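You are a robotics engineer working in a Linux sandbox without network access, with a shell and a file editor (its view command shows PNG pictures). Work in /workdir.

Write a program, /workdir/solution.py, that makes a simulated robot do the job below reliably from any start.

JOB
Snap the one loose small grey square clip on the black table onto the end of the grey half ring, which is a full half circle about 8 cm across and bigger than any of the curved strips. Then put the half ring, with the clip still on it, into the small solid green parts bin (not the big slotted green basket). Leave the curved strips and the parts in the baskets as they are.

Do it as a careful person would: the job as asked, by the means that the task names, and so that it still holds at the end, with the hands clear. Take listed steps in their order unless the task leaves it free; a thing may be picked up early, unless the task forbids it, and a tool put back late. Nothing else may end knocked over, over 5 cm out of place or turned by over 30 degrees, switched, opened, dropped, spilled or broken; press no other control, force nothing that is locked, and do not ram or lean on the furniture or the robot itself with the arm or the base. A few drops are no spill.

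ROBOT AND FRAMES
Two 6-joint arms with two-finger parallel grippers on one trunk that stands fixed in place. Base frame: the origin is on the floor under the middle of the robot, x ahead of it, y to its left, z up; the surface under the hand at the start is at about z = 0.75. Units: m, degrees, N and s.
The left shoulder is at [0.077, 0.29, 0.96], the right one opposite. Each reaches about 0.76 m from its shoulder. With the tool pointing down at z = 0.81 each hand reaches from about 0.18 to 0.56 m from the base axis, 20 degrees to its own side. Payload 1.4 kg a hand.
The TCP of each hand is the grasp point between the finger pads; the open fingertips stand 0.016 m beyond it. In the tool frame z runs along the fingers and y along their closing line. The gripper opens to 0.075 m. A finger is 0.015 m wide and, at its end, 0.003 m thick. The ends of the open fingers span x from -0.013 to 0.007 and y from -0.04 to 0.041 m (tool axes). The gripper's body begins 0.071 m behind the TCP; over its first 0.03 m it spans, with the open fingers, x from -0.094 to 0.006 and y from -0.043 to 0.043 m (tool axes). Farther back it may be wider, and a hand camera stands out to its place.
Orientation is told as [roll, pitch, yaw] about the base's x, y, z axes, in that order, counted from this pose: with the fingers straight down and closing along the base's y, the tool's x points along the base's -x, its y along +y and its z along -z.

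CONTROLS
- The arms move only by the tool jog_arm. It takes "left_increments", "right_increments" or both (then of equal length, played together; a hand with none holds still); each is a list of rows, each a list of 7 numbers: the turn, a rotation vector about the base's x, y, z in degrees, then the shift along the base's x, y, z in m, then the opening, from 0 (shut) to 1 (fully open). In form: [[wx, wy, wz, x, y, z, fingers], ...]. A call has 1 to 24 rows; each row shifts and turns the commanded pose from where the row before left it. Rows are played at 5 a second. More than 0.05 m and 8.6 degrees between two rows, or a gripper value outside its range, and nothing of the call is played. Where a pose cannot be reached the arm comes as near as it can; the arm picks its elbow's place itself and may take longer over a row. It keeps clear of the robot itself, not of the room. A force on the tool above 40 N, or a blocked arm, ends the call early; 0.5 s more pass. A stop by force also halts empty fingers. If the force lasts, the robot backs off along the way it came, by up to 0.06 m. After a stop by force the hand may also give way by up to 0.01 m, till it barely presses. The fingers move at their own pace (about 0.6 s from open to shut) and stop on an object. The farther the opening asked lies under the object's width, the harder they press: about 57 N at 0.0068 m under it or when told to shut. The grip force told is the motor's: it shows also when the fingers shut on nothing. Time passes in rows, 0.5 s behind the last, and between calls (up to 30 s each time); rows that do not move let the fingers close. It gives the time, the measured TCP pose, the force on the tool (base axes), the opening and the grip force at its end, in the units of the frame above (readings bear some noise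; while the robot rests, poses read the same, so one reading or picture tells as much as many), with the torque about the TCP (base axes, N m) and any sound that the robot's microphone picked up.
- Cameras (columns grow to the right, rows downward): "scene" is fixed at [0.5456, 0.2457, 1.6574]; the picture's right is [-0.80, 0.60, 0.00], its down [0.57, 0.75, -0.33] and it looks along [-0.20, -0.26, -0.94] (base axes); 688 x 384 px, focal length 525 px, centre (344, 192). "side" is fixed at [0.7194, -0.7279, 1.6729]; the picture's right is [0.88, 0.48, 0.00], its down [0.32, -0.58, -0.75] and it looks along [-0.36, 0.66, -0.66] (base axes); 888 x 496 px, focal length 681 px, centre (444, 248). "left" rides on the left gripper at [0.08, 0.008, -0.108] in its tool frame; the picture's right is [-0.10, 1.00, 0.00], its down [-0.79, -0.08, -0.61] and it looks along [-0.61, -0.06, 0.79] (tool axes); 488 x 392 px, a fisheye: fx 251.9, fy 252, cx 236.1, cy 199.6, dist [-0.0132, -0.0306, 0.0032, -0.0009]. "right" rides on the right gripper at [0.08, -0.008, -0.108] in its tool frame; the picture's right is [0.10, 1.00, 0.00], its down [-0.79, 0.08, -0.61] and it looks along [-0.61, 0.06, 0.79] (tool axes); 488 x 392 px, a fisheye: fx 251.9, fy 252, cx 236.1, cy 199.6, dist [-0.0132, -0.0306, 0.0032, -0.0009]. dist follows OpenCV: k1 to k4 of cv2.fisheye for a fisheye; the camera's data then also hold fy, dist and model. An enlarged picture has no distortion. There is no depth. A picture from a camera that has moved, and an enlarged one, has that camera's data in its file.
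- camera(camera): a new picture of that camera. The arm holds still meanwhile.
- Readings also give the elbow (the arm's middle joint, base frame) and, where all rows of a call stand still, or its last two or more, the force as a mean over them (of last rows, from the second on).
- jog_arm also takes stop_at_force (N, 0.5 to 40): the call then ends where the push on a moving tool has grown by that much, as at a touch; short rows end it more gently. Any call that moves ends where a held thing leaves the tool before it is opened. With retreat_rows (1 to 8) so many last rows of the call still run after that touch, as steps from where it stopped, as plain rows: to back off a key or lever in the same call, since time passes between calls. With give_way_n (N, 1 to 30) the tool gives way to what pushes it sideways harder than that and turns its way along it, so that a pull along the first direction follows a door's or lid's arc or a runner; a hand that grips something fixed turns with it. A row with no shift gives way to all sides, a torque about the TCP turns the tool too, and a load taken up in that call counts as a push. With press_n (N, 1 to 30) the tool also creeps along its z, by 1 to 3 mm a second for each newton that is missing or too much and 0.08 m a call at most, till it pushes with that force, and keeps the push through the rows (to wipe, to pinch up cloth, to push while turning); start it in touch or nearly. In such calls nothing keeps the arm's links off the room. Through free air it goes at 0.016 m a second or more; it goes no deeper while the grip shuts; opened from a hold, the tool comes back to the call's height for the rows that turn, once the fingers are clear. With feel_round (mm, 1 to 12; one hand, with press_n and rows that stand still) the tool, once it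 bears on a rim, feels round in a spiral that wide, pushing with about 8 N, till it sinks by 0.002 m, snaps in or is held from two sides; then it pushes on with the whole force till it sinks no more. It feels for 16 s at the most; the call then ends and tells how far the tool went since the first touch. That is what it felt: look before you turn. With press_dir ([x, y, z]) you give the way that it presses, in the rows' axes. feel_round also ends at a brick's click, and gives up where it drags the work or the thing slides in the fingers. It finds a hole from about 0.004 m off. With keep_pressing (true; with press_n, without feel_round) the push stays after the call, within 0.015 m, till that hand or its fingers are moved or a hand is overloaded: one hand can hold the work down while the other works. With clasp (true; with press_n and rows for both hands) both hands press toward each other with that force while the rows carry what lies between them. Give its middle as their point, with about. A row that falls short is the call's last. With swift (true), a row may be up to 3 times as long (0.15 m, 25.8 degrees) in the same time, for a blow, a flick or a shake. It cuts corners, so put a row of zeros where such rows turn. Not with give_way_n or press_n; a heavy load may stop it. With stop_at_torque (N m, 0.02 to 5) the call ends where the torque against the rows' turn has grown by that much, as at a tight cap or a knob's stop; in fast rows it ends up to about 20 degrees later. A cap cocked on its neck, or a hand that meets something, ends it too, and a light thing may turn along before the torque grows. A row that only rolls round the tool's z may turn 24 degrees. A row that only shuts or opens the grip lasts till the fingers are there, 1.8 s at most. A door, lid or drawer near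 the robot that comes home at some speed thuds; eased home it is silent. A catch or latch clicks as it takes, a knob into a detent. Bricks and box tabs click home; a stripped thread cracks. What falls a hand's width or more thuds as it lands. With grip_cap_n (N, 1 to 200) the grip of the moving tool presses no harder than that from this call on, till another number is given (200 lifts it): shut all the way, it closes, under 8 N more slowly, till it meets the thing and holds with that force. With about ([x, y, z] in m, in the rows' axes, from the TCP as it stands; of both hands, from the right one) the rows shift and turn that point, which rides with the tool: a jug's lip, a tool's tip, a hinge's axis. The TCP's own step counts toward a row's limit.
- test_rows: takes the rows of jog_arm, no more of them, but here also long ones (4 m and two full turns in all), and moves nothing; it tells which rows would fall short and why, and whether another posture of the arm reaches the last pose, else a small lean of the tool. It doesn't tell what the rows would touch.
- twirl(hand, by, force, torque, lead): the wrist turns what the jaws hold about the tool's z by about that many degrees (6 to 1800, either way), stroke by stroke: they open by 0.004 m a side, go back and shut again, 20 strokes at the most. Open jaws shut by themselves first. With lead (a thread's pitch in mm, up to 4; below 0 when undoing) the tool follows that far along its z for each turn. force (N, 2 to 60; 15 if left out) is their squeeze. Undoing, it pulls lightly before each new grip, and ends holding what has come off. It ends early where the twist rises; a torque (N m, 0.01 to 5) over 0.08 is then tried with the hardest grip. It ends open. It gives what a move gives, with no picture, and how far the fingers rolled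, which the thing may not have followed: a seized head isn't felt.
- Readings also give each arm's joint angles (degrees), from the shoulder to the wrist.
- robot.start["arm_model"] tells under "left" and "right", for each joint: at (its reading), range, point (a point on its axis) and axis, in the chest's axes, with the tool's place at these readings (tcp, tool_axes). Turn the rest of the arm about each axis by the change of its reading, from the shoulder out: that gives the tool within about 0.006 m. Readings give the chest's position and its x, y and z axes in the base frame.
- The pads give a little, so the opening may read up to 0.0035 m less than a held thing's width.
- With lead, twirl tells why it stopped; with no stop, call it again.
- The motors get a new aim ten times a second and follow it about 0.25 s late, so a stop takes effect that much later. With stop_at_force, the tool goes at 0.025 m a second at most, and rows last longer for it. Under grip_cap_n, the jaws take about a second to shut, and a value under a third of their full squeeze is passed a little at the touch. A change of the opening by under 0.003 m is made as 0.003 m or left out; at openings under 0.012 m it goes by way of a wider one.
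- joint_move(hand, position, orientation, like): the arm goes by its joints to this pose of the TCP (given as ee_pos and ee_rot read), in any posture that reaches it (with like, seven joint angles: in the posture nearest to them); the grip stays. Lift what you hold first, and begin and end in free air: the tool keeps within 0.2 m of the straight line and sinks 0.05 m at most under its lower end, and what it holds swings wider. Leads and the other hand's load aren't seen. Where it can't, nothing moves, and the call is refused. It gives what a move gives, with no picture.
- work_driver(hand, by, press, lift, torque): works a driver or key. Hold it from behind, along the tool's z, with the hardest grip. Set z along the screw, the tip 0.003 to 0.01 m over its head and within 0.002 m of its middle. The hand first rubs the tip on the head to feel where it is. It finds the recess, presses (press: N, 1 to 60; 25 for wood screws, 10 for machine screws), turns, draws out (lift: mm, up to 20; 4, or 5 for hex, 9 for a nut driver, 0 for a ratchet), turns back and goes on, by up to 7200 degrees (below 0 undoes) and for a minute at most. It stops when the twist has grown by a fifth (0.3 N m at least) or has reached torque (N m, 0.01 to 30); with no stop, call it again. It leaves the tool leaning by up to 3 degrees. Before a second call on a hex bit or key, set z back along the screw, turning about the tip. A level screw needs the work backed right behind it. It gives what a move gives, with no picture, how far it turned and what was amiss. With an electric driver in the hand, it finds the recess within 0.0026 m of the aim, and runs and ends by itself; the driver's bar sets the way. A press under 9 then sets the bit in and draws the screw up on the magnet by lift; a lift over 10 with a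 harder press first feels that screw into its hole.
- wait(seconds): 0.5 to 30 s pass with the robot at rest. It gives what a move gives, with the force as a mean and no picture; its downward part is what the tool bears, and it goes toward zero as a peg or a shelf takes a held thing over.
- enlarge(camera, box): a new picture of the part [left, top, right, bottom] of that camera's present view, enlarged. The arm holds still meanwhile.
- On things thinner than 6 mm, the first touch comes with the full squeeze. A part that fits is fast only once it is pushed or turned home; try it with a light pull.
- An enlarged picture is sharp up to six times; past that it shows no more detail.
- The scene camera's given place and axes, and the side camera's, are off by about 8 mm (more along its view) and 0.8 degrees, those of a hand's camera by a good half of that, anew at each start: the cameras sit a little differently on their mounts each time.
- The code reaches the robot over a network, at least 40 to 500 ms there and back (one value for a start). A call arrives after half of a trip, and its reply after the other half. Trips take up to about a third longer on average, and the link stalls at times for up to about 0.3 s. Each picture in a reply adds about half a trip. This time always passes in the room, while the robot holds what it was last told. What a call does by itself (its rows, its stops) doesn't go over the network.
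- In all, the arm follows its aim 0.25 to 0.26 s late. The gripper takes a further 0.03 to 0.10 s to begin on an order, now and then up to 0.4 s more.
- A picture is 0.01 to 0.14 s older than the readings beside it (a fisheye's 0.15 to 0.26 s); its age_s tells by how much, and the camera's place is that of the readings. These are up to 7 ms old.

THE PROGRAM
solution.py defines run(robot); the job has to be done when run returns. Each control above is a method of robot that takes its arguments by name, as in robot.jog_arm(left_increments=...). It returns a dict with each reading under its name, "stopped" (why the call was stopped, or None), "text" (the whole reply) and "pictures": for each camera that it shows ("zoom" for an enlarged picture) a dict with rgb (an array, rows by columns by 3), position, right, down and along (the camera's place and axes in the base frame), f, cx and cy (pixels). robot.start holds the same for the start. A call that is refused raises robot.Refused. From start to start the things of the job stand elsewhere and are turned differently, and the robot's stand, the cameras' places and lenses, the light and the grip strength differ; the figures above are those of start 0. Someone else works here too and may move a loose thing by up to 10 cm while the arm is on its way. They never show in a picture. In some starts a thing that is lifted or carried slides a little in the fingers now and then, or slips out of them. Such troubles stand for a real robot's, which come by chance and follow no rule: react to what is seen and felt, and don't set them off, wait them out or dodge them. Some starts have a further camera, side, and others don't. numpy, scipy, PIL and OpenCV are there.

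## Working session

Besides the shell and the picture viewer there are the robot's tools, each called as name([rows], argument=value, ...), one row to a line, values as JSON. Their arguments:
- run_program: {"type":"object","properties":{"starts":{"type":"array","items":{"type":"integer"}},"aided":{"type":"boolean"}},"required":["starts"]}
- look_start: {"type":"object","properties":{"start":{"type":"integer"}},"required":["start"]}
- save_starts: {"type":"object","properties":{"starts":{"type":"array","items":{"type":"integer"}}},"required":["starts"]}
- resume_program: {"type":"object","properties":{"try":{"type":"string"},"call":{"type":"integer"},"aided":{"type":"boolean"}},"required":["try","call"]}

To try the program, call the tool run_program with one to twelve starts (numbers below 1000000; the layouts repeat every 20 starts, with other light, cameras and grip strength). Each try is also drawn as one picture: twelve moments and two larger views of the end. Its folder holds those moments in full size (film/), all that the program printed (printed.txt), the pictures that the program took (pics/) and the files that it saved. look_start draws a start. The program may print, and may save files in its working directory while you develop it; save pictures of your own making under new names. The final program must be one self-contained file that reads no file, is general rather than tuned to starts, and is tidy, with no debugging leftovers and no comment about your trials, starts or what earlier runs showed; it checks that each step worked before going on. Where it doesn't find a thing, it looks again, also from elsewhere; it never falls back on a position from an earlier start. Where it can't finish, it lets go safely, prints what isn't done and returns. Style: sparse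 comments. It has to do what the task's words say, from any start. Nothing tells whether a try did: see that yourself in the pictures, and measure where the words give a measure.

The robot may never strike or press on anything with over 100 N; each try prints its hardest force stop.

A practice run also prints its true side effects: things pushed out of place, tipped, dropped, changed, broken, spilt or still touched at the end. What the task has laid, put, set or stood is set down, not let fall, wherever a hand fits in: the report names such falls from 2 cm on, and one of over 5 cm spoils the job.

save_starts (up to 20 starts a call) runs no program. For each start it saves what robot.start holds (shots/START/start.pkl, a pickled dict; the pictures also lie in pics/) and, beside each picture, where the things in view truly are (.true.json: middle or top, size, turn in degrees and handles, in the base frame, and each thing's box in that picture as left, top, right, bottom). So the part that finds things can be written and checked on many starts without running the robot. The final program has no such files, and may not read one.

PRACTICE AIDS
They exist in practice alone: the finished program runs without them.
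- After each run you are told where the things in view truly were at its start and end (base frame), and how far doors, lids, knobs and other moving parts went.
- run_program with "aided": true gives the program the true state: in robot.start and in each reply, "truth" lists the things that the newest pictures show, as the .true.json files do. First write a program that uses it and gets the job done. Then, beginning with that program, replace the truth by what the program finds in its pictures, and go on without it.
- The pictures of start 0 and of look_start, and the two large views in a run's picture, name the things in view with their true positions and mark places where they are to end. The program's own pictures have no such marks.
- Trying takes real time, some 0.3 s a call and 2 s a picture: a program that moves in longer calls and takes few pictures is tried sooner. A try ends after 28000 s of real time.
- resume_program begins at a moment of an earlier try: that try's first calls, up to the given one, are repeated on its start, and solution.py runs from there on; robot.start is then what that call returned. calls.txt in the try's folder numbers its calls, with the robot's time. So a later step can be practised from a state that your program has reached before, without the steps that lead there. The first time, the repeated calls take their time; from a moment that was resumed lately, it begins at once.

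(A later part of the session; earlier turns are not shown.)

```bash
cd /workdir; cat dev/p1_geom.py dev/dbg.py
```

```text
"""Snap the grey clip onto the half ring and lay the two in the small green bin."""
import contextlib
import itertools

import cv2
import numpy as np
from scipy.spatial.transform import Rotation

MM = 1e-3
TABLE = 0.75
EX, EY, EZ = np.eye(3)
DOWN = np.diag([-1.0, 1.0, -1.0])
RNG = np.random.default_rng(0)


class Trouble(Exception):
    """A step did not work out."""


class Lost(Trouble):
    """Trying again is of no use."""


# ---------------------------------------------------------------- geometry

def rot(w):
    return cv2.Rodrigues(np.asarray(w, float))[0]


def turn(axis, degrees):
    return rot(np.asarray(axis) * np.radians(degrees))


def rotvec(R):
    return Rotation.from_matrix(R).as_rotvec()


def frame(R=np.eye(3), p=(0, 0, 0)):
    T = np.eye(4)
    T[:3, :3], T[:3, 3] = R, p
    return T


def shift(p):
    return frame(p=p)


def inv(T):
    return frame(T[:3, :3].T, -T[:3, :3].T @ T[:3, 3])


def apply(T, P):
    return np.asarray(P) @ T[:3, :3].T + T[:3, 3]


def step(d):
    return frame(rot(d[3:]), d[:3])


def gap(A, B):
    """Shift and turn from frame A to frame B, in A's axes."""
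    D = inv(A) @ B
    return np.r_[D[:3, 3], rotvec(D[:3, :3])]


def difference(A, B):
    """Shift and turn from frame A to frame B, in the axes that both are given in."""
    return np.r_[(B - A)[:3, 3], rotvec(B[:3, :3] @ A[:3, :3].T)]


def axes(*columns):
    u, _, v = np.linalg.svd(np.stack(columns, 1).astype(float))
    return u @ v


def mirrored(T, side):
    M = np.diag([1, side, 1, 1])
    return M @ T @ M


def norm(v):
    return float(np.linalg.norm(v))


# ---------------------------------------------------------------- shapes

class Shape:
    """Points P on a thing's edges, their directions D, and boxes that fill the thing."""

    def __init__(self, boxes, P=None, D=None):
        self.boxes, self.P, self.D = boxes, P, D
        self.into = np.array([inv(T) for T, _ in boxes]).reshape(-1, 4, 4)
        self.half = np.array([h for _, h in boxes]).reshape(-1, 1, 3)

    def local(self, P):
        return P @ self.into[:, :3, :3].transpose(0, 2, 1) + self.into[:, None, :3, 3]

    def contains(self, P):
        return (np.abs(self.local(P)) < self.half).all(2).any(0)

    def crossings(self, A, B):
        """Where the lines from A to B enter each box's three slabs, and where they leave the box."""
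        a = self.local(A)
        d = self.local(B) - a
        d[np.abs(d) < 1e-12] = 1e-12
        t1, t2 = (1e-5 - self.half - a) / d, (self.half - 1e-5 - a) / d
        return np.minimum(t1, t2), np.maximum(t1, t2).min(2)

    def hides(self, P, eye):
        enter, leave = self.crossings(P, eye[None])
        return ((enter.max(2) < leave) & (leave > 1e-4)).any(0)

    def faces(self, P, eye):
        """The kind of face that the eye sees toward each point: by its axis, near or far; -1 for none."""
        enter, leave = self.crossings(eye[None], P)
        depth = np.where(enter.max(2) < leave, enter.max(2), 9)
        rays = np.arange(len(P))
        depth, axis = depth.min(0), enter.argmax(2)[depth.argmin(0), rays]
        far = (eye + (P - eye) * depth[:, None])[rays, axis] * eye[axis] < 0
        return np.where(depth < 9, 2 * axis + far, -1)


def box(*spans):
    b = np.array(spans) * MM
    return shift(b.mean(1)), np.abs(b[:, 1] - b[:, 0]) / 2


def along(a, b, n):
    a, b = np.asarray(a, float), np.asarray(b, float)
    t = (np.arange(n)[:, None] + 0.5) / n
    return a + t * (b - a), np.tile((b - a) / norm(b - a), (n, 1))


def stacked(lines):
    return np.vstack([p for p, _ in lines]), np.vstack([d for _, d in lines])


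def clip_shape():
    """x points out of the mouth, z toward the slatted plate; the other face is open at the mouth."""
    wide, plate, deep = (-4.6, 4.6), (0.93, 1.67), (-1.67, 1.67)
    boxes = [box((-2.24, 2.8), wide, (-1.67, -0.93)), box((-6.18, -5.4), wide, deep),
             box((-6.18, 6.18), (-1.23, 1.23), plate)]
    for s in (1, -1):
        boxes += [box((-6.95, 6.95), (s * 5.77, s * 7.15), (-2.22, 2.22)),
                  box((-6.35, 6.35), (s * 3.81, s * 4.6), deep),
                  box((-6.18, 6.18), (s * 2.13, s * 4.6), plate),
                  box((s * 4.89, s * 6.18), wide, plate)]
        boxes += [box((e * 5.39, e * 6.65), (s * 4.6, s * 7.15), deep) for e in (1, -1)]
    lines = []
    for (T, h), k, u, v in itertools.product(boxes, range(3), (1, -1), (1, -1)):
        ends = [T[:3, 3] + np.roll([e, u, v], k) * h for e in (-1, 1)]
        lines.append(along(*ends, max(1, int(2 * h[k] / 4e-4))))
    P, D = stacked(lines)
    shape = Shape(boxes)
    filled = sum(shape.contains(P + 3e-5 * (u * np.roll(D, 1, 1) + v * np.roll(D, 2, 1))).astype(int)
                 for u in (1, -1) for v in (1, -1))
    _, first = np.unique(np.round(np.c_[P, D] / 2e-4), axis=0, return_index=True)
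    keep = first[filled[first] % 2 == 1]
    shape.P, shape.D = P[keep], D[keep]
    return shape


STRAIGHT, RADIUS, HALF_WIDTH, HALF_THICK = 12.7 * MM, 33.3 * MM, 3.5 * MM, 0.71 * MM
LENGTH = STRAIGHT + np.pi * RADIUS


def ring_line(s):
    """Place, tangent and outward normal at s from the tip; x runs along the straight end, the arc bends to -z."""
    a = np.maximum(np.asarray(s) - STRAIGHT, 0) / RADIUS
    place = np.stack([np.minimum(s, STRAIGHT) + RADIUS * np.sin(a), 0 * a, RADIUS * (np.cos(a) - 1)], -1)
    return place, np.stack([np.cos(a), 0 * a, -np.sin(a)], -1), np.stack([np.sin(a), 0 * a, np.cos(a)], -1)


def ring_shape():
    knots = ring_line(np.r_[0, np.linspace(STRAIGHT, LENGTH, 21)])[0]
    boxes = []
    for a, b in zip(knots, knots[1:]):
        d = (b - a) / norm(b - a)
        boxes.append((frame(axes(d, EY, np.cross(d, EY)), (a + b) / 2),
                      np.array([norm(b - a) / 2, HALF_WIDTH, HALF_THICK - 1.2e-4])))
    C, D, N = ring_line(np.r_[np.linspace(4e-4, 0.025, 45), np.linspace(0.026, LENGTH - 5e-4, 80)])
    lines = [(C + u * HALF_WIDTH * EY + v * HALF_THICK * N, D) for u in (1, -1) for v in (1, -1)]
    for end, u in itertools.product((0.0, LENGTH), (1, -1)):
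        c, _, n = ring_line(end)
        w, t = HALF_WIDTH * EY, HALF_THICK * n
        lines += [along(c + u * t - 0.9 * w, c + u * t + 0.9 * w, 14), along(c + u * w - 0.7 * t, c + u * w + 0.7 * t, 4)]
    return Shape(boxes, *stacked(lines))


def bin_shape():
    """The origin is under the middle, y runs along the bin, and its lowered end is at -y."""
    boxes = [box((-53, 53), (80, 82), (0, 73)), box((-52, 52), (-82, -80), (0, 37)),
             box((-45, 45), (72, 81), (52, 62)), box((-50, 50), (-80, 80), (-1, 0))]
    edges = [((-47, 83, 75), (47, 83, 75)), ((-43, -83, 39), (43, -83, 39))]
    for s in (1, -1):
        boxes.append(box((s * 49, s * 50), (-81, 81), (0, 72)))
        edges += [((s * 53, -77, 75), (s * 53, 77, 75)), ((s * 43, -83, 39), (s * 43, -83, 75)),
                  ((s * 48, -73, 2), (s * 48, 73, 2)), ((-42, s * 79, 2), (42, s * 79, 2))]
    return Shape(boxes, *stacked([along(a, b, 36) for a, b in np.array(edges) * MM]))


def finger_shape(opening):
    """The fingers' outline as their own hand's camera sees it, in the tool frame."""
    outline = [((6.5, 0, 15), (6.22, 0.05, 3), 16), ((6.5, 0.1, 15), (6.5, 1, 15), 4),
               ((6.5, 1.2, 15.8), (6.5, 2.2, 15.85), 4), ((5.93, 3.47, 13.5), (6.18, 7.71, -11), 30),
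               ((6.18, 7.71, -11), (6.67, 11.39, -21), 16)]
    return Shape([], *stacked([along(*((np.array([a, b]) * MM + EY * opening / 2) * [1, s, 1]), n)
                               for a, b, n in outline for s in (1, -1)]))


def behind_fingers(P, eye, opening):
    """Which points a hand's fingers cover from the eye, all in that hand's tool frame."""
    d = eye - P
    d /= np.linalg.norm(d, axis=1, keepdims=True)
    P = P + d * np.maximum(-(P * d).sum(1, keepdims=True) - 0.02, 0)
    x, y, z = np.moveaxis(P[:, None] + d[:, None] * np.geomspace(4e-4, 0.07, 26)[:, None], 2, 0)
    y = np.abs(y) - opening / 2
    thick = np.interp(-z, [-0.016, 0.011, 0.06], [0.0036, 0.0083, 0.028])
    return ((z < 0.0158) & (x < 0.0075) & (x > -0.0075 - 0.7 * (0.016 - z)) & (y > -2e-4) & (y < thick)).any(1)


CLIP, RING, BIN = clip_shape(), ring_shape(), bin_shape()
SEATED = shift([5.2 * MM, 0, 0])
JOINED = Shape(RING.boxes + [(SEATED @ T, half) for T, half in CLIP.boxes],
               np.vstack([RING.P, apply(SEATED, CLIP.P[::3])]), np.vstack([RING.D, CLIP.D[::3]]))


import pickle, time, os, sys
from PIL import Image
np.set_printoptions(precision=2, suppress=True, linewidth=200)
DBG = {'n': 0, 'calls': 0, 'clock': 0, 'save': True}
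def dbg(*a):
    print('[%d %.0f]' % (DBG['calls'], DBG['clock']), *[round(float(x), 3) if isinstance(x, (float, np.floating)) else x for x in a], file=open('log.txt', 'a') if DBG['save'] else sys.stdout)
def dbg_call(name, arguments, reply):
    DBG['calls'] += 1; DBG['clock'] = reply.get('clock', DBG['clock'])
    if reply.get('stopped'): dbg('STOPPED', name, reply['stopped'])
    known = ('left_', 'right_', 'chest', 'clock', 'left joints', 'right joints')
    if name not in ('enlarge', 'camera'):
        for line in reply['text'].split('\n'):
            if line and not line.startswith(known) and not line.startswith('picture'): dbg('TEXT', line[:300])
def dbg_draw(view, items, scale=2):
    im = cv2.resize(view.rgb, None, fx=scale, fy=scale, interpolation=cv2.INTER_CUBIC)
    for (shape, T, which), col in zip(items, [(255, 0, 0), (0, 255, 0), (0, 100, 255)]):
        for u, v in view.outline(shape, T, which)[2]:
            cv2.circle(im, (int((u*scale-.5)*16), int((v*scale-.5)*16)), 14, col, -1, cv2.LINE_AA, 4)
    return im
def dbg_save(im, tag):
    DBG['n'] += 1; DBG['last'] = im
    if DBG['save']: Image.fromarray(im).save('f%03d_c%03d_%s.jpg' % (DBG['n'], DBG['calls'], tag), quality=88)
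def dbg_fit(view, shape, best, covered, scores):
    tag = 'clip' if shape is CLIP else 'ring' if shape in (RING, JOINED) else 'other'
    im = dbg_draw(view, [(shape, best[1], view.seen(shape, best[1], covered))])
    cv2.putText(im, str([float(s) for s in scores]), (5, 50), 0, 0.8, (255, 255, 0), 2)
    dbg_save(im, tag)
def dbg_pose(T):
    return '%s mm %s deg' % (T[:3, 3]/MM, np.degrees(rotvec(T[:3, :3])))
def dbg_gap(A, B):
    d = gap(A, B); return '%s mm %s deg' % (d[:3]/MM, np.degrees(d[3:]))


def dbg_pair(pair, views, scores, A, X, B):
    s = pair.sightings(views, A, X, B)
    ims = [dbg_draw(views[k], [x[1:] for x in s[2*k:2*k+2]]) for k in (0, 1)]
    uv = views[1].pixels(apply(inv(views[1].T) @ B @ inv(X), np.zeros(3))) * 2
    u, v = np.clip(uv.astype(int), 160, 976 - 160)
    raw = cv2.resize(views[1].rgb, None, fx=2, fy=2, interpolation=cv2.INTER_CUBIC)
    side = np.vstack([cv2.resize(i[v-160:v+160, u-160:u+160], (488, 488)) for i in (ims[1], raw)])
    dbg_save(np.hstack([ims[0], side]), 'pair')
    slid = [norm(gap(a.holds, T)[3:]) for a, T in ((pair.clip_arm, A), (pair.ring_arm, B))]
    dbg('pair', scores, 'X', dbg_pose(X), 'SLID %s' % np.degrees(slid) if max(slid) > 0.04 else '')
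def dbg_state(job, pair=None):
    if not DBG['save']: return
    d = dict(arms={k: dict(mount=a.mount, sureness=a.sureness, holds=a.holds, grip=a.grip, part=a.part and a.part.name) for k, a in job.arms.items()},
             things={n: {k: (v.side if k == 'seeker' and v else v) for k, v in vars(getattr(job, n)).items() if k != 'cell'} for n in ('clip', 'ring', 'bin')},
             job={k: v for k, v in vars(job).items() if isinstance(v, (bool, int, float, np.ndarray))}, fix=pair.fix if pair else None, snaps=job.cell.snaps)
    pickle.dump(d, open('state%d.pkl' % DBG['calls'], 'wb'))
    if not os.path.exists('lenses.pkl'): pickle.dump(job.cell.lenses, open('lenses.pkl', 'wb'))
def dbg_load(robot, path):
    DBG['calls'] = int(path.split('state')[1][:-4])
    s = pickle.load(open('/workdir/runs/' + path, 'rb'))
    robot.start['pictures'] = pickle.load(open('/workdir/runs/' + os.path.dirname(path) + '/lenses.pkl', 'rb'))
    job = Job(robot); vars(job).update(s['job']); job.cell.snaps = s['snaps']
    for n, v in s['things'].items(): vars(getattr(job, n)).update(v); getattr(job, n).seeker = job.arms.get(v.get('seeker'))
    for k, v in s['arms'].items():
        vars(job.arms[k]).update(v); job.arms[k].part = v['part'] and getattr(job, v['part'])
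    pair = None
    if s['fix'] is not None:
        pair = Pair(job.ring.arm, job.clip.arm); pair.fix = s['fix']
    return job, pair
def dbg_dump(pair, views):
    if DBG['save']: pickle.dump(dict(views=[(dict(rgb=v.rgb, f=v.f, cx=v.centre[0], cy=v.centre[1]), v.T) for v in views], A=pair.clip_arm.holds, B=pair.ring_arm.holds, X=pair.tip,
        oa=pair.clip_arm.opening, ob=pair.ring_arm.opening, read=pair.read()), open('views%03d.pkl' % DBG['calls'], 'wb'))
class FakeArm:
    snaps = 0
    def __init__(s, holds, opening): s.holds, s.opening, s.cell = holds, opening, s
    def covers(s, P, eye): return behind_fingers(P, eye, s.opening)
def dbg_replay(path):
    d = pickle.load(open(path, 'rb'))
    pair = Pair(FakeArm(d['B'], d['ob']), FakeArm(d['A'], d['oa']))
    pair.read = lambda: d['read']; pair.fix = d['A'] @ d['X'] @ inv(d['B']) @ inv(d['read'])
    pair.views = lambda *a: [View(*v) for v in d['views']]
    return pair
```

```bash
cd /workdir; cat dev/p2_fit.py
```

```text
# ---------------------------------------------------------------- fitting shapes to pictures

class View:
    """An undistorted picture and the camera's frame in whatever frame the fit is made."""

    def __init__(self, picture, T=None):
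        self.rgb, self.f = picture['rgb'], picture['f']
        self.centre = np.array([picture['cx'], picture['cy']])
        self.T = camera_frame(picture) if T is None else T
        self.smooth = cv2.GaussianBlur(self.rgb.astype(np.float32), (0, 0), 0.8)
        self.maps = {}

    def pixels(self, P):
        return self.centre + self.f * P[..., :2] / P[..., 2:]

    def outline(self, shape, T, which):
        """Camera coordinates, pixels and edge normals of those of the points that lie in the picture."""
        T = inv(self.T) @ T
        P = apply(T, shape.P[which])
        uv = self.pixels(P)
        d = self.pixels(P + 1e-4 * shape.D[which] @ T[:3, :3].T) - uv
        size = np.linalg.norm(d, axis=1)
        ok = (size > 2.5e-5 * self.f / P[:, 2]) & (uv > 3).all(1) & (uv < np.array(self.rgb.shape[1::-1]) - 4).all(1)
        return which[ok], P[ok], uv[ok], d[ok, ::-1] * [-1, 1] / size[ok, None]

    def seen(self, shape, T, covered=None):
        eye = self.T[:3, 3]
        which = np.flatnonzero(~shape.hides(shape.P, apply(inv(T), eye)))
        return which if covered is None else which[~covered(apply(T, shape.P[which]), eye)]

    def edges(self, uv, n, reach):
        """Offset along n to the likeliest edge within reach, and how clear that edge is."""
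        if not len(uv):
            return np.zeros(0), np.zeros(0)
        k = np.arange(-reach - 1.5, reach + 1.6, 0.5)
        profile = 0
        for aside in (-1.2, 0, 1.2):
            q = (uv[:, None] + k[:, None] * n[:, None] + aside * n[:, None, ::-1] * [1, -1] - 0.5).astype(np.float32)
            profile = profile + cv2.remap(self.smooth, q, None, cv2.INTER_CUBIC, borderMode=cv2.BORDER_REPLICATE) / 3
        g = np.linalg.norm(profile[:, 2:] - profile[:, :-2], axis=2)
        k, a, b, c = k[2:-2], g[:, :-2], g[:, 1:-1], g[:, 2:]
        merit = np.where((b >= a) & (b > c), b / (b + 8), 0) * np.exp(-(k / reach) ** 2)
        best = np.arange(len(uv)), merit.argmax(1)
        a, b, c = a[best], b[best], c[best]
        offset = k[best[1]] + 0.5 * np.clip(0.5 * (a - c) / np.minimum(a - 2 * b + c, -1e-6), -0.5, 0.5)
        return offset, np.where(merit[best] > 0, b ** 2 / (b ** 2 + 25), 0)

    def edge_maps(self, cell):
        """Edge strength in twelve directions, pooled over cells of that many pixels."""
        if cell not in self.maps:
            gx, gy = (cv2.Sobel(self.smooth, cv2.CV_32F, dx, 1 - dx) / 8 for dx in (1, 0))
            xx, xy, yy = (gx * gx).sum(2), (gx * gy).sum(2), (gy * gy).sum(2)
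            whole, maps = xx + yy, []
            for a in np.arange(12) * np.pi / 12:
                c, s = np.float32(np.cos(a)), np.float32(np.sin(a))
                part = (c * c * xx + 2 * c * s * xy + s * s * yy) / (whole + 1e-3)
                strength = cv2.dilate(whole / (whole + 25) * part ** 4, np.ones((cell, cell)))
                maps.append(cv2.GaussianBlur(strength[cell // 2::cell, cell // 2::cell], (0, 0), 0.5))
            self.maps[cell] = np.array(maps)
        return self.maps[cell]

    def slide(self, shape, T, which, reach, cell):
        """Slide a pose across the view, up to reach metres, to where its outline matches best."""
        _, P, uv, n = self.outline(shape, T, which)
        if len(P) < 8:
            return 0.0, T
        depth = P[:, 2].mean()
        r = int(reach * self.f / depth / cell) + 1
        maps = self.edge_maps(cell)
        bins = np.round(np.arctan2(n[:, 1], n[:, 0]) / np.pi * 12).astype(int) % 12
        total = np.zeros((2 * r + 1, 2 * r + 1), np.float32)
        for b, (u, v) in zip(bins, (uv // cell).astype(int)):
            u0, v0 = max(u - r, 0), max(v - r, 0)
            part = maps[b, v0:v + r + 1, u0:u + r + 1]
            total[v0 - v + r:v0 - v + r + part.shape[0], u0 - u + r:u0 - u + r + part.shape[1]] += part
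        v, u = np.unravel_index(total.argmax(), total.shape)
        move = np.array([u - r, v - r, 0]) * cell * depth / self.f
        return total.max() / len(which), shift(self.T[:3, :3] @ move) @ T

    def measure(self, shape, T, which, reach):
        """Edge offsets, their weights, and the points and gradients (in the fit's frame) they belong to."""
        _, P, uv, n = self.outline(shape, T, which)
        g = self.f / P[:, 2:] * np.c_[n, -(n * P[:, :2]).sum(1) / P[:, 2]]
        return (*self.edges(uv, n, reach), apply(self.T, P), g @ self.T[:3, :3].T)


def camera_frame(picture):
    return frame(axes(picture['right'], picture['down'], picture['along']), picture['position'])


def jacobian(T, P, g):
    g = g @ T[:3, :3]
    return np.c_[g, np.cross(apply(inv(T), P), g)]


def solve(J, offset, weight, reach, damping):
    d = np.zeros(J.shape[1])
    for _ in range(4):
        w = weight / (1 + ((offset - J @ d) / (0.25 * reach)) ** 2)
        d = np.linalg.solve(J.T @ (J * w[:, None]) + np.diag(damping), J.T @ (w * offset))
    return d, weight * np.exp(-(offset - J @ d) ** 2)


FREE = [2e5] * 3 + [2e2] * 3


def refine(view, shape, T, which, reaches):
    for reach in reaches:
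        offset, weight, P, g = view.measure(shape, T, which, reach)
        d, good = solve(jacobian(T, P, g), offset, weight, reach, FREE)
        T = T @ step(d)
    return good.sum() / max(len(good), 0.6 * len(which), 1), T


def top(found, n):
    return sorted(found, key=lambda item: -item[0])[:n]


def best(found):
    return top(found, 1)[0]


def locate(view, shape, guesses, reach, degrees, depth, covered=None, tries=60):
    """Best pose near the guesses, and the share of its outline that the picture confirms."""
    def jitter(T, scale):
        middle = apply(T, shape.P.mean(0))
        ray = middle - view.T[:3, 3]
        d = np.r_[ray / norm(ray) * RNG.uniform(-depth, depth), np.radians(RNG.uniform(-1, 1, 3) * degrees)]
        return shift(middle) @ step(d * scale) @ shift(-middle) @ T

    near = 8 * norm(guesses[0][:3, 3] - view.T[:3, 3]) / view.f
    results, final = [], []
    for guess in guesses:
        which = view.seen(shape, guess, covered)
        few = RNG.permutation(which)[:140]
        found = [view.slide(shape, jitter(guess, k > 0), few, reach, 4) for k in range(tries)]
        found = [view.slide(shape, jitter(T, 0.4 * (k > 0)), few, near, 2)
                 for _, T in top(found, 5) for k in range(max(1, tries // 6))]
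        results.append(best([refine(view, shape, T, which, (5, 4, 3, 2)) for _, T in top(found, 6)]))
    for _, T in top(results, 4):
        which = view.seen(shape, T, covered)
        score, T = refine(view, shape, T, which, (3, 2, 2))
        for _ in range(min(8, tries // 4)):
            start = view.slide(shape, jitter(T, 0.3), RNG.permutation(which)[:140], near, 2)[1]
            score, T = best([(score, T), refine(view, shape, start, which, (6, 4, 3, 2, 2))])
        final.append(refine(view, shape, T, view.seen(shape, T, covered), (2, 2)))
    dbg_fit(view, shape, best(final), covered, [round(s, 2) for s, _ in final])  # dbg
    return best(final)


def shortlist(view, shape, guesses, reach, covered):
    few = RNG.permutation(view.seen(shape, guesses[0], covered))[:200]
    return [T for _, T in top([view.slide(shape, T, few, reach, 2) for T in guesses], 5)]


def contrast(view, middle, one, other):
    """How much better (up to 1) one shape and pose than another explains the shades where the two differ."""
    u, v = np.mgrid[-1:1:90j, -1:1:90j] * 0.0115
    P = apply(inv(view.T), middle) + np.stack([u, v, 0 * u], -1)
    shades = cv2.remap(view.smooth, (view.pixels(P) - 0.5).astype(np.float32), None, cv2.INTER_LINEAR).reshape(-1, 3)
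    P = apply(view.T, P.reshape(-1, 3))
    kinds = [shape.faces(apply(inv(T), P), apply(inv(T), view.T[:3, 3])) for shape, T in (one, other)]
    differ, errors = kinds[0] != kinds[1], []
    for kind in kinds:
        typical = np.array([np.median(shades[kind == k], 0) if k in kind else np.zeros(3) for k in range(-1, 6)])
        errors.append(np.linalg.norm(shades - typical[kind + 1], axis=1)[differ].sum())
    return (errors[1] - errors[0]) / (sum(errors) + 2000)


# ---------------------------------------------------------------- spotting things on the table

def from_above(view, image, middle, height, cell, n):
    """A picture as seen from straight above on a level plane: rows run along y, columns along x."""
    x, y = np.meshgrid(*[(np.arange(2 * n + 1) - n) * cell + m for m in middle])
    P = apply(inv(view.T), np.stack([x, y, np.full_like(x, TABLE + height)], -1))
    uv = np.where(P[..., 2:] > 0.01, view.pixels(P) - 0.5, -9).astype(np.float32)
    return cv2.remap(image, uv, None, cv2.INTER_LINEAR)


def peaks(layers, cell, count, apart):
    """Best places (from the maps' middle) and headings of a pattern: layers of a map, points and a weight."""
    n = len(layers[0][0]) // 2
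    r = int(max(np.linalg.norm(P, axis=1).max() for _, P, _ in layers) / cell) + 2
    scores = []
    for heading in range(0, 360, 10):
        total = 0
        for image, P, weight in layers:
            kernel = np.zeros((2 * r + 1, 2 * r + 1), np.float32)
            u, v = np.round(P @ turn(EZ, heading)[:2, :2].T / cell).astype(int).T + r
            np.add.at(kernel, (v, u), weight / len(P))
            total = total + cv2.filter2D(image, -1, kernel, borderType=cv2.BORDER_CONSTANT)
        scores.append(total)
    headings, scores = np.argmax(scores, 0) * 10, np.max(scores, 0)
    found = []
    for _ in range(count):
        v, u = np.unravel_index(scores.argmax(), scores.shape)
        found.append((scores[v, u], np.array([u - n, v - n]) * cell, headings[v, u]))
        cv2.circle(scores, (int(u), int(v)), int(apart / cell), -9, -1)
    return found


def paleness(view, middle, n, size):
    """Top view, a cell to the millimetre, of what is under size cells wide and paler or greyer than its ground."""
    low, high = view.smooth.min(2), view.smooth.max(2)
    whole = np.dstack([low, high - low, np.ones_like(low)])
    low, colour, inside = np.moveaxis(from_above(view, whole, middle, 0.004, MM, n), 2, 0)
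    disc = cv2.getStructuringElement(cv2.MORPH_ELLIPSE, (size, size))
    paler = cv2.morphologyEx(np.where(inside > 0.99, low, 255), cv2.MORPH_TOPHAT, disc)
    greyer = cv2.morphologyEx(colour, cv2.MORPH_BLACKHAT, disc) * (low > 90) * (colour < 45)
    return (np.clip(np.maximum(paler, greyer) / 70, 0, 1) * (inside > 0.99)).astype(np.float32)


def rectangle(x, y, hole=(0, 0)):
    P = np.mgrid[-x:x + 0.1:2, -y:y + 0.1:2].reshape(2, -1).T
    return P[(np.abs(P) >= hole).any(1)] * MM


def spot_clip(view, middle, n):
    pale = paleness(view, middle, n, 25)
    found = peaks([(pale, rectangle(6, 6), 1), (pale, rectangle(18, 18, (12, 12)), -2.5)], MM, 3, 0.02)
    return [(score, [frame(turn(EZ, heading), [*(middle + xy), TABLE + 0.0022])]) for score, xy, heading in found]


def spot_ring(view, middle, n):
    pale = paleness(view, middle, n, 13)
    arc = np.linspace(-1.7, 1.7, 40)
    arc = np.c_[np.cos(arc), np.sin(arc)]
    layers = [(cv2.dilate(pale, np.ones((5, 5))), arc * RADIUS, 1),
              (pale, np.vstack([arc * (RADIUS + 0.011), arc * (RADIUS - 0.011)]), -1.5)]
    lying = frame(turn(EZ, -10) @ turn(EX, -90)) @ shift([-STRAIGHT, 0, RADIUS])
    return [(score, [frame(turn(EZ, heading), [*(middle + xy), TABLE + HALF_WIDTH]) @ mirrored(lying, s)
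                     for s in (1, -1)]) for score, xy, heading in peaks(layers, MM, 2, 0.03)]


def colours(view):
    """Masks of the bin's dull green, the basket's vivid green and the counter's dark blue."""
    r, g, b = np.moveaxis(view.smooth, 2, 0)
    vivid = (g > 2.2 * r + 25) & (g > 1.8 * b + 10)
    masks = (g > 1.06 * r + 3) & (g > 1.15 * b + 3) & ~vivid, vivid, (b > 1.3 * r + 3) & (b > 1.18 * g + 2) & (g < 130)
    return np.array(masks, np.float32)


def spot_bin(view, middle, n):
    floor, rim = (from_above(view, colours(view)[0], middle, height, 3 * MM, n // 3) for height in (0.002, 0.075))
    layers = [(floor, rectangle(46, 76), 0.5), (rim, rectangle(52, 80), 0.7), (rim, rectangle(66, 96, (56, 86)), -0.5)]
    return [(score, [frame(turn(EZ, heading), [*(middle + xy), TABLE])])
            for score, xy, heading in peaks(layers, 3 * MM, 2, 0.08)]


def bin_filled(view, T, covered):
    """The share of green within the bin's rim, less that just beyond it."""
    green, eye, shares = colours(view)[0], view.T[:3, 3], []
    within, beyond = rectangle(50, 80)[::7], rectangle(62, 92, (61, 91))
    for xy, low, inner in ((within, within[:, 1] < -0.048, True),
                           (beyond, (beyond[:, 1] < -0.09) & (np.abs(beyond[:, 0]) < 0.037), False)):
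        P = np.c_[xy, np.where(low, 0.04, 0.075) + (-0.003 if inner else 0.004)]
        P = apply(T, P[(BIN.faces(P, apply(inv(T), eye)) >= 0) == inner])
        u, v = view.pixels(apply(inv(view.T), P[~covered(P, eye)])).astype(int).T
        ok = (u >= 0) & (v >= 0) & (u < green.shape[1]) & (v < green.shape[0])
        shares.append(green[v[ok], u[ok]].sum() / max(ok.sum(), 1))
    return shares[0] - shares[1]


def spot_posts(view, middle):
    """Upright posts (x, y, top) that stand in for the tall things beside the work: the basket and the counter."""
    posts = []
    for mask, height in zip(colours(view)[1:], (0.115, 0.065)):
        seen = from_above(view, cv2.medianBlur(mask, 5), middle, 0, 0.005, 36) > 0.5
        v, u = np.nonzero(cv2.morphologyEx(np.uint8(seen), cv2.MORPH_OPEN, np.ones((2, 2))))
        posts.append(np.c_[middle + (np.c_[u, v] - 36) * 0.005, np.full(len(u), TABLE + height)])
    return np.vstack(posts)
```

```bash
cd /workdir; cat dev/p3_arm.py
```

```text
# ---------------------------------------------------------------- the arms

JOINTS = [0, 1, 3, 4, 5, 6]
STIFFNESS = np.array([80, 80, 80, 10, 10, 10.0])
WIDEST = 0.075
FINGERTIP = 0.016
CLEAR = TABLE + 0.115


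class Cell:
    """The robot's calls and its latest readings."""

    def __init__(self, robot):
        self.robot, self.now = robot, dict(robot.start)
        self.lenses = dict(robot.start['pictures'])
        self.snaps = 0
        self.call('wait', seconds=0.5)
        self.arms = {side: Arm(self, side) for side in (1, -1)}

    def call(self, name, **arguments):
        try:
            reply = getattr(self.robot, name)(**arguments)
        except self.robot.Refused as refusal:
            raise Trouble(f'{name} was refused: {refusal}')
        self.now.update(reply)
        self.snaps += any('heard' in line and 'snap' in line for line in reply['text'].splitlines())
        dbg_call(name, arguments, reply)  # dbg
        return reply

    def play(self, rows):
        """Play rows of (shift, turn in radians; base axes) for one arm or both. Tells why they stopped."""
        stopped = None
        for i in range(0, max(map(len, rows.values())), 24):
            stopped = self.call('jog_arm', **{
                f'{arm.name}_increments': [[*map(float, np.degrees(m[3:])), *map(float, m[:3]), float(arm.grip)]
                                           for m in moves[i:i + 24]] for arm, moves in rows.items()})['stopped']
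            if stopped:
                break
        for arm in self.arms.values():
            if arm.part and not arm.part.fits(arm.opening):
                name = arm.part.name
                arm.part_with()
                raise Trouble(f'the {name} slipped out of the fingers')
        return stopped

    def zoom(self, camera, P, margin=0.0):
        """An enlarged picture that shows the points P, given in that camera's frame."""
        lens = self.lenses[camera]
        r = np.maximum(np.linalg.norm(P[:, :2], axis=1), 1e-9)
        angle = np.arctan2(r, P[:, 2])
        bent = angle * np.polyval(np.r_[lens['dist'][::-1], 1], np.minimum(angle, 1.3) ** 2)
        uv = P[:, :2] * (bent / r)[:, None] * lens['f'] + [lens['cx'], lens['cy']]
        size = np.array(lens['rgb'].shape[1::-1])
        uv = np.clip(uv, 0, size)
        half = np.ptp(uv, axis=0).max() / 2 + margin * lens['f'] / norm(P.mean(0))
        half = min(max(half, size.max() / 12), size.min() / 2)
        middle = np.clip((uv.min(0) + uv.max(0)) / 2, half, size - half)
        corners = np.r_[np.floor(middle - half + 1e-6), np.floor(middle + half)]
        return self.call('enlarge', camera=camera, box=[int(c) for c in corners])['pictures']['zoom']


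class Arm:
    """One arm; side is 1 for the left. If it holds a part, holds is that part's pose in the tool frame."""

    def __init__(self, cell, side):
        self.cell, self.side, self.name = cell, side, 'left' if side > 0 else 'right'
        model, chest = cell.robot.start['arm_model'][self.name], np.array(cell.now['chest position'])
        self.rest, self.limits = np.radians(model['at'])[JOINTS], np.radians(model['range'])[JOINTS]
        self.points, self.axes = np.array(model['point'])[JOINTS] + chest, np.array(model['axis'])[JOINTS]
        self.home = frame(axes(*model['tool_axes']), model['tcp'] + chest)
        self.mount = inv(self.pose) @ camera_frame(cell.lenses[self.name])
        self.grip = min(1.0, self.opening / WIDEST)
        self.part, self.holds, self.sureness = None, None, 0.5

    def read(self, name):
        return self.cell.now[f'{self.name}_{name}']

    @property
    def pose(self):
        return frame(Rotation.from_euler('xyz', self.read('ee_rot'), degrees=True).as_matrix() @ DOWN,
                     self.read('ee_pos'))

    @property
    def opening(self):
        return self.read('opening')

    @property
    def joints(self):
        return np.radians(self.read('joint angles'))[JOINTS]

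    def forward(self, q):
        T, points, directions = np.eye(4), [], []
        for point, axis, angle in zip(self.points, self.axes, q - self.rest):
            points.append(apply(T, point))
            directions.append(T[:3, :3] @ axis)
            R = rot(axis * angle)
            T = T @ frame(R, point - R @ point)
        T = T @ self.home
        return T, np.c_[np.cross(directions, T[:3, 3] - points), directions].T

    def inverse(self, T):
        """Joint angles for a tool pose and their least distance from a limit, in degrees (below 0: out of reach)."""
        weights = np.array([1, 1, 1, 0.2, 0.2, 0.2])
        for roll in (0, -100, 100):
            q = np.radians([25, 25, 100, 40, 90, roll])
            for _ in range(30):
                here, J = self.forward(q)
                e = np.r_[T[:3, 3] - here[:3, 3], rotvec(T[:3, :3] @ here[:3, :3].T)] * weights
                J = J * weights[:, None]
                d = np.linalg.solve(J.T @ J + 1e-5 * np.eye(6), J.T @ e)
                q = q + d * min(1, 0.4 / max(np.abs(d).max(), 1e-9))
                if norm(e) < 1e-4:
                    q = (q + np.pi) % (2 * np.pi) - np.pi
                    margin = np.degrees(min((q - self.limits[:, 0]).min(), (self.limits[:, 1] - q).min()))
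                    if margin > -65:
                        return q, margin
                    break
        return q, -180.0

    def margin(self, T, *heights):
        least = 180
        for height in heights or (0,):
            least = min(least, self.inverse(shift(EZ * height) @ T)[1]) if least > 0 else least
        return least

    def outward(self, p, degrees):
        """The turn that makes fingers at p point away from the shoulder by that much."""
        across = np.cross(p - self.points[0], EZ)
        return turn(across / norm(across), degrees)

    def leaned(self, T):
        """The pose, leaning as far as it must to be within reach."""
        poses = [frame(self.outward(T[:3, 3], lean) @ T[:3, :3], T[:3, 3]) for lean in range(0, 46, 5)]
        return next((pose for pose in poses if self.margin(pose) > 3), T)

    def play(self, moves):
        stopped = self.cell.play({self: moves})
        if stopped:
            raise Trouble(f'the {self.name} arm was stopped: {stopped}')

    def jog(self, p=(0, 0, 0), w=(0, 0, 0), pace=0.02, rest=0):
        n = int(max(norm(p) / pace, np.degrees(norm(w)) / 6)) + 1
        self.play([np.r_[p, w] / n] * n + [np.zeros(6)] * rest)

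    def miss(self, T):
        return difference(self.pose, T)

    def move(self, T, pace=0.02):
        """Go straight to a pose near by."""
        self.jog(*np.split(self.miss(T), 2), pace)

    def swing(self, T):
        """Go to a pose by turning all joints evenly."""
        q0, (q1, margin) = self.joints, self.inverse(T)
        if margin < -8:
            raise Trouble(f'a pose is out of the {self.name} arm\'s reach')
        q1 = np.clip(q1, *self.limits.T)
        way = [self.forward(q0 + (q1 - q0) * t)[0] for t in np.linspace(0, 1, 21)]
        steps = np.abs([difference(a, b) for a, b in zip(way, way[1:])])
        n = int(20 * np.linalg.norm(steps / ([0.03] * 3 + [0.13] * 3), axis=1).max()) + 1
        way = [self.forward(q0 + (q1 - q0) * t)[0] for t in np.linspace(0, 1, n + 1)]
        lowest = min(way[0][2, 3], way[-1][2, 3])
        for pose in way:
            pose[2, 3] = max(pose[2, 3], lowest)
        self.play([difference(a, b) for a, b in zip(way, way[1:])])

    def rise(self):
        T = self.pose
        if T[2, 3] < CLEAR - 0.01:
            T[2, 3] = CLEAR
            self.move(self.leaned(T))

    def travel(self, T):
        """Go to a pose by way of a height that clears what stands on the table."""
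        miss = self.miss(T)
        if norm(miss[:2]) > 0.04 or norm(miss[3:]) > 0.4:
            self.rise()
            self.swing(self.leaned(shift(EZ * max(CLEAR - T[2, 3], 0)) @ T))
        self.settle(T, 4 * MM, 2)

    def settle(self, T, within=1.2 * MM, times=4):
        for _ in range(times):
            miss = self.miss(T)
            if norm(miss[:3]) < within and norm(miss[3:]) < 12 * within:
                break
            self.move(T)

    def touch_down(self, height, spare):
        """Sink by about that much, and on by up to spare until what is below stops the hand."""
        levels = [self.pose[2, 3]]
        self.jog(-EZ * height, pace=0.004)
        for _ in range(6 + int(spare / 0.0025)):
            levels.append(self.pose[2, 3])
            if levels[0] - levels[-1] > height + spare or len(levels) > 3 and levels[-3] - levels[-1] < 1.2 * MM:
                break
            self.jog(-EZ * 0.0025)
        dbg('touch', height / MM, (levels[0] - np.array(levels[1:])) / MM)  # dbg

    def set_grip(self, opening):
        self.grip = min(1.0, opening / WIDEST)
        self.jog(rest=4)

    def part_with(self):
        self.part.forget(self, self.pose @ self.holds)
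        self.part = self.holds = None

    def let_go(self, opening):
        self.part_with()
        self.set_grip(opening)

    def look(self, P, margin=0.0):
        """An enlarged view of points given in the tool frame; fits in it are in the tool frame too."""
        return View(self.cell.zoom(self.name, apply(inv(self.mount), P), margin), self.mount)

    def covers(self, P, eye):
        return behind_fingers(P, eye, self.opening)

    def calibrate(self):
        """Find where the camera really sits from the fingers' outline, unless that was seen well before."""
        if self.part or self.sureness > 0.72:
            return
        opening = self.grip * WIDEST
        self.set_grip(0.03)
        fingers = finger_shape(self.opening)
        view = self.look(fingers.P, 0.008)
        ray, which = self.mount[:3, 3] / norm(self.mount[:3, 3]), np.arange(len(fingers.P))
        starts = [view.slide(fingers, frame(turn(ray, roll), ray * depth), which, 0.015, 2)[1]
                  for depth in np.linspace(-0.018, 0.018, 13) for roll in (-1.5, 0, 1.5)]
        score, T = best([refine(view, fingers, T, which, (5, 4, 3, 3, 2, 2, 2)) for T in starts])
        dbg('calibrate', self.name, score, dbg_pose(T))  # dbg
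        if score > self.sureness and norm(rotvec(T[:3, :3])) < 0.05:
            self.mount, self.sureness = inv(T) @ self.mount, score
        self.set_grip(opening)

    def pressing(self, forces, point):
        """Rows that bend the soft joints just so that the hand bears these forces at a point, one by one."""
        q, J = self.joints, self.forward(self.joints)[1]
        lever = point - self.pose[:3, 3]
        way = [self.forward(q + J.T @ np.r_[force, np.cross(lever, force)] / STIFFNESS)[0] for force in forces]
        return [difference(a, b) for a, b in zip(way, way[1:])]
```

```bash
cd /workdir; cat dev/p4_pair.py
```

```text
# ---------------------------------------------------------------- both parts in the hands

WAIT = 9 * MM
PITCH = turn(EY, 2)
POOR = np.array([0.45, 0.55, 0.2, 0.45])


def aim(x):
    """The tip's way in: it rises from the clip's open side, between the walls, to the slatted plate."""
    return np.array([x, 0, 0.4 * (6.18 * MM - x) - 0.9 * MM])


class Pair:
    """Tracks the ring's tip in the clip's frame with both hand cameras."""

    def __init__(self, ring_arm, clip_arm):
        self.ring_arm, self.clip_arm = ring_arm, clip_arm
        self.fix, self.scores, self.quiet = np.eye(4), None, ring_arm.cell.snaps

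    def read(self):
        return inv(self.clip_arm.pose) @ self.ring_arm.pose

    @property
    def tip(self):
        return inv(self.clip_arm.holds) @ self.fix @ self.read() @ self.ring_arm.holds

    @property
    def snapped(self):
        return self.ring_arm.cell.snaps > self.quiet

    @property
    def clip_axes(self):
        return (self.clip_arm.pose @ self.clip_arm.holds)[:3, :3]

    def hand_for(self, tip):
        """The ring hand's pose that brings the tip there."""
        return self.clip_arm.pose @ inv(self.fix) @ self.clip_arm.holds @ tip @ inv(self.ring_arm.holds)

    def views(self, margin):
        A, B, X = self.clip_arm.holds, self.ring_arm.holds, self.tip
        strip = ring_line(np.linspace(0, LENGTH, 8))[0]
        views = (self.clip_arm.look(np.vstack([apply(A, CLIP.P), apply(A @ X, strip)]), margin),
                 self.ring_arm.look(np.vstack([apply(B, RING.P), apply(B @ inv(X), CLIP.P)]), margin))
        dbg_dump(self, views)  # dbg
        return views

    def cover(self, clip, ring, other):
        """What covers a part in a view where clip and ring have these poses."""
        parts = [(self.clip_arm.covers, clip @ inv(self.clip_arm.holds)),
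                 (self.ring_arm.covers, ring @ inv(self.ring_arm.holds)),
                 (other.hides, clip if other is CLIP else ring)]
        return lambda P, eye: np.any([f(apply(inv(T), P), apply(inv(T), eye)) for f, T in parts], 0)

    def sightings(self, views, A, X, B):
        return [(view, shape, T, view.seen(shape, T, self.cover(clip, ring, other)))
                for view, clip, ring in ((views[0], A, A @ X), (views[1], B @ inv(X), B))
                for shape, T, other in ((CLIP, clip, RING), (RING, ring, CLIP))]

    def refine(self, views, A, X, B, reaches):
        which = [s[3] for s in self.sightings(views, A, X, B)]
        for reach in reaches:
            found = [view.measure(shape, T, w, reach) for view, shape, T, w in
                     zip(np.repeat(views, 2), (CLIP, RING) * 2, (A, A @ X, B @ inv(X), B), which)]
            links = [(A, None, None), (A, A @ X, None), (None, B, B), (None, None, B)]
            J = np.vstack([np.hstack([np.zeros((len(P), 6)) if T is None else jacobian(T, P, g) for T in link])
                           for link, (_, _, P, g) in zip(links, found)])
            ends = np.cumsum([len(f[0]) for f in found])
            J[ends[1]:ends[2], 6:12] *= -1
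            d, good = solve(J, np.concatenate([f[0] for f in found]), np.concatenate([f[1] for f in found]),
                            reach, FREE * 3)
            A, X, B = A @ step(d[:6]), X @ step(d[6:12]), B @ step(d[12:])
        return np.array([g.sum() / max(len(g), 30) for g in np.split(good, ends[:-1])]), A, X, B

    def track(self, views, A, X, B, reach):
        found = [self.refine(views, A, X, B, (5, 4, 3, 2, 2))]
        rows, sums = 1e-3 * np.eye(3), np.zeros(3)
        for (view, shape, T, which), sign in zip(self.sightings(views, A, X, B)[1:3], (1, -1)):
            ring = A @ X if sign > 0 else B
            moved = view.slide(shape, T, which, reach, 2)[1]
            ray = apply(inv(ring), view.T[:3, 3])
            across = np.eye(3) - np.outer(ray, ray) / (ray @ ray)
            rows, sums = rows + across, sums + sign * across @ ring[:3, :3].T @ (moved - T)[:3, 3]
        found.append(self.refine(views, A, X @ shift(np.linalg.solve(rows, sums)), B, (6, 5, 4, 3, 2, 2)))
        scores, A, X, B = self.refine(views, *max(found, key=lambda f: f[0].sum())[1:], (3, 2, 2))
        dbg_pair(self, views, scores, A, X, B)  # dbg
        return scores, A, X, B

    def follow(self):
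        return self.track(self.views(0.005), self.clip_arm.holds, self.tip, self.ring_arm.holds, 0.004)

    def find(self):
        """A sighting from scratch, for when the arms' readings may be far off or a part has slid."""
        for arm in (self.clip_arm, self.ring_arm):
            arm.part.inspect()
        views = self.views(0.015)
        A, X, B = self.clip_arm.holds, self.tip, self.ring_arm.holds
        ring = locate(views[0], RING, [A @ X], 0.025, 9, 0.015, self.cover(A, A @ X, CLIP), 180)[1]
        return self.track(views, A, inv(A) @ ring, B, 0.008)

    def sight(self):
        """Bring the estimate up to date; tells if the pictures bear it out."""
        found = [] if self.scores is None else [self.follow()]
        if not found or (found[0][0] < np.maximum(0.8 * self.scores, POOR)).any():
            found.append(self.find())
        scores, A, X, B = max(found, key=lambda f: f[0].sum())
        if (scores < POOR).any():
            return False
        self.scores, self.clip_arm.holds, self.ring_arm.holds = scores, A, B
        self.fix = A @ X @ inv(B) @ inv(self.read())
        return True

    def see(self):
        if not self.sight():
            raise Trouble('the ring\'s tip and the clip cannot be made out')
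        return self.tip[:3, 3]

    def line_up(self):
        """Bring the tip in front of the mouth."""
        self.ring_arm.part.inspect()
        for place in ([0.032, 0, 0.008], [0.034, 0.004, 0.012], [0.04, -0.004, 0.004]):
            self.ring_arm.settle(self.hand_for(shift(place)))
            if self.sight():
                break
        else:
            raise Trouble('the ring cannot be made out in front of the clip')
        if not (self.ring_arm.part.well_held() and self.clip_arm.part.well_held()):
            raise Trouble('a part has slid too far in the fingers')
        for x in (0.022, 0.014):
            self.ring_arm.settle(self.hand_for(frame(PITCH, aim(x))))
            self.see()

    def stroke(self, change, w=np.zeros(3), length=0.02):
        """Draw back and come in again; long strokes repeat far better than small steps."""
        arm, C = self.ring_arm, self.clip_axes
        forth = C @ (aim(0) - aim(length))
        back = np.r_[C @ change - forth - np.cross(C @ w, arm.pose[:3, :3] @ arm.holds[:3, 3]), C @ w]
        arm.play([back / 2] * 2 + [np.zeros(6)] + [np.r_[forth / 5, 0, 0, 0]] * 5)
        return self.see()

    def enter(self):
        """Put the tip into the mouth: aim with strokes that end short of it, then make a longer one."""
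        aside, unspent, waits = -0.5 * MM * self.ring_arm.side * self.clip_arm.part.face, np.zeros(3), 0
        for _ in range(45):
            error = aim(WAIT) + EY * aside - self.tip[:3, 3]
            w = rotvec(PITCH @ self.tip[:3, :3].T)
            w *= norm(w) > 0.025
            slack = (1 + waits / 4) * np.array([2.0, 0.3, 0.8]) * MM
            if unspent.any():
                self.stroke(unspent)
                unspent = np.zeros(3)
            elif (np.abs(error) > slack).any() or norm(w) > 0.04:
                self.stroke(error * np.where(np.abs(error) > 2 * slack, 0.9, 0.6), 0.8 * w)
                waits += 1
            else:
                onward = aim(0.001) - aim(WAIT)
                x, y, z = self.stroke(onward + 0.5 * error) / MM
                dbg('attempt', x, y, z, 'error', error / MM, 'aside', aside / MM)  # dbg
                if x < 5 and abs(y) < 0.7 and abs(z) < 1:
                    return
                change = np.clip(-0.5 * y * MM, -0.3 * MM, 0.3 * MM)
                aside, unspent, waits = aside + change, EY * change - onward, 0
        raise Trouble('the tip does not go into the clip')

    def slide_home(self):
        arm = self.ring_arm
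        for _ in range(7):
            x, _, z = self.tip[:3, 3]
            if x < -2 * MM or self.snapped:
                return
            C = self.clip_axes
            w = -0.7 * C @ rotvec(self.tip[:3, :3]) * (x < 2 * MM)
            lift = EZ * MM * (x > 2 * MM and z < -0.1 * MM)
            arm.jog(C @ (lift - EX * np.clip(x + 4 * MM, 3 * MM, 6 * MM))
                    - np.cross(w, arm.pose[:3, :3] @ arm.holds[:3, 3]), w, 0.003)
            self.see()
        raise Trouble('the tip sticks in the clip')

    def press(self, forces):
        """Push the parts together along the channel with these forces in turn; below 0 pulls."""
        clip, ring = self.clip_arm.pose @ self.clip_arm.holds, self.ring_arm.pose @ self.ring_arm.holds
        along_ring = (ring @ inv(self.tip))[:3, 0]
        return self.ring_arm.cell.play({
            self.clip_arm: self.clip_arm.pressing(np.outer(forces, clip[:3, 0]), apply(clip, self.tip[:3, 3])),
            self.ring_arm: self.ring_arm.pressing(np.outer(forces, -along_ring), ring[:3, 3])})

    def snap(self):
        """Press harder each time until the catch is heard, then try it with a light pull."""
        self.slide_home()
        for peak in (16, 22, 28, 34, 39):
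            if self.snapped:
                break
            stopped = self.press([0, 2, 4, 6, *np.linspace(6, peak, 6)[1:], *np.linspace(peak, 0, 7)[1:]])
            dbg('press', peak, self.snapped)  # dbg
            if not self.snapped and (stopped or self.see()[0] > MM):
                raise Trouble('the parts sprang apart')
        self.press([0, -1.5, -3, -3, -3, -1.5, 0])
        if not self.snapped or self.sight() and self.tip[0, 3] > 0.5 * MM:
            raise Trouble('the clip is not fast on the ring')

    def part(self):
        """Draw the tip out and the hands apart."""
        out = self.clip_axes if self.clip_arm.part else self.clip_arm.pose
        self.ring_arm.jog(0.035 * out[:3, 0], pace=0.007)
        for arm in (self.ring_arm, self.clip_arm):
            arm.jog(-0.04 * arm.pose[:3, 2])
```

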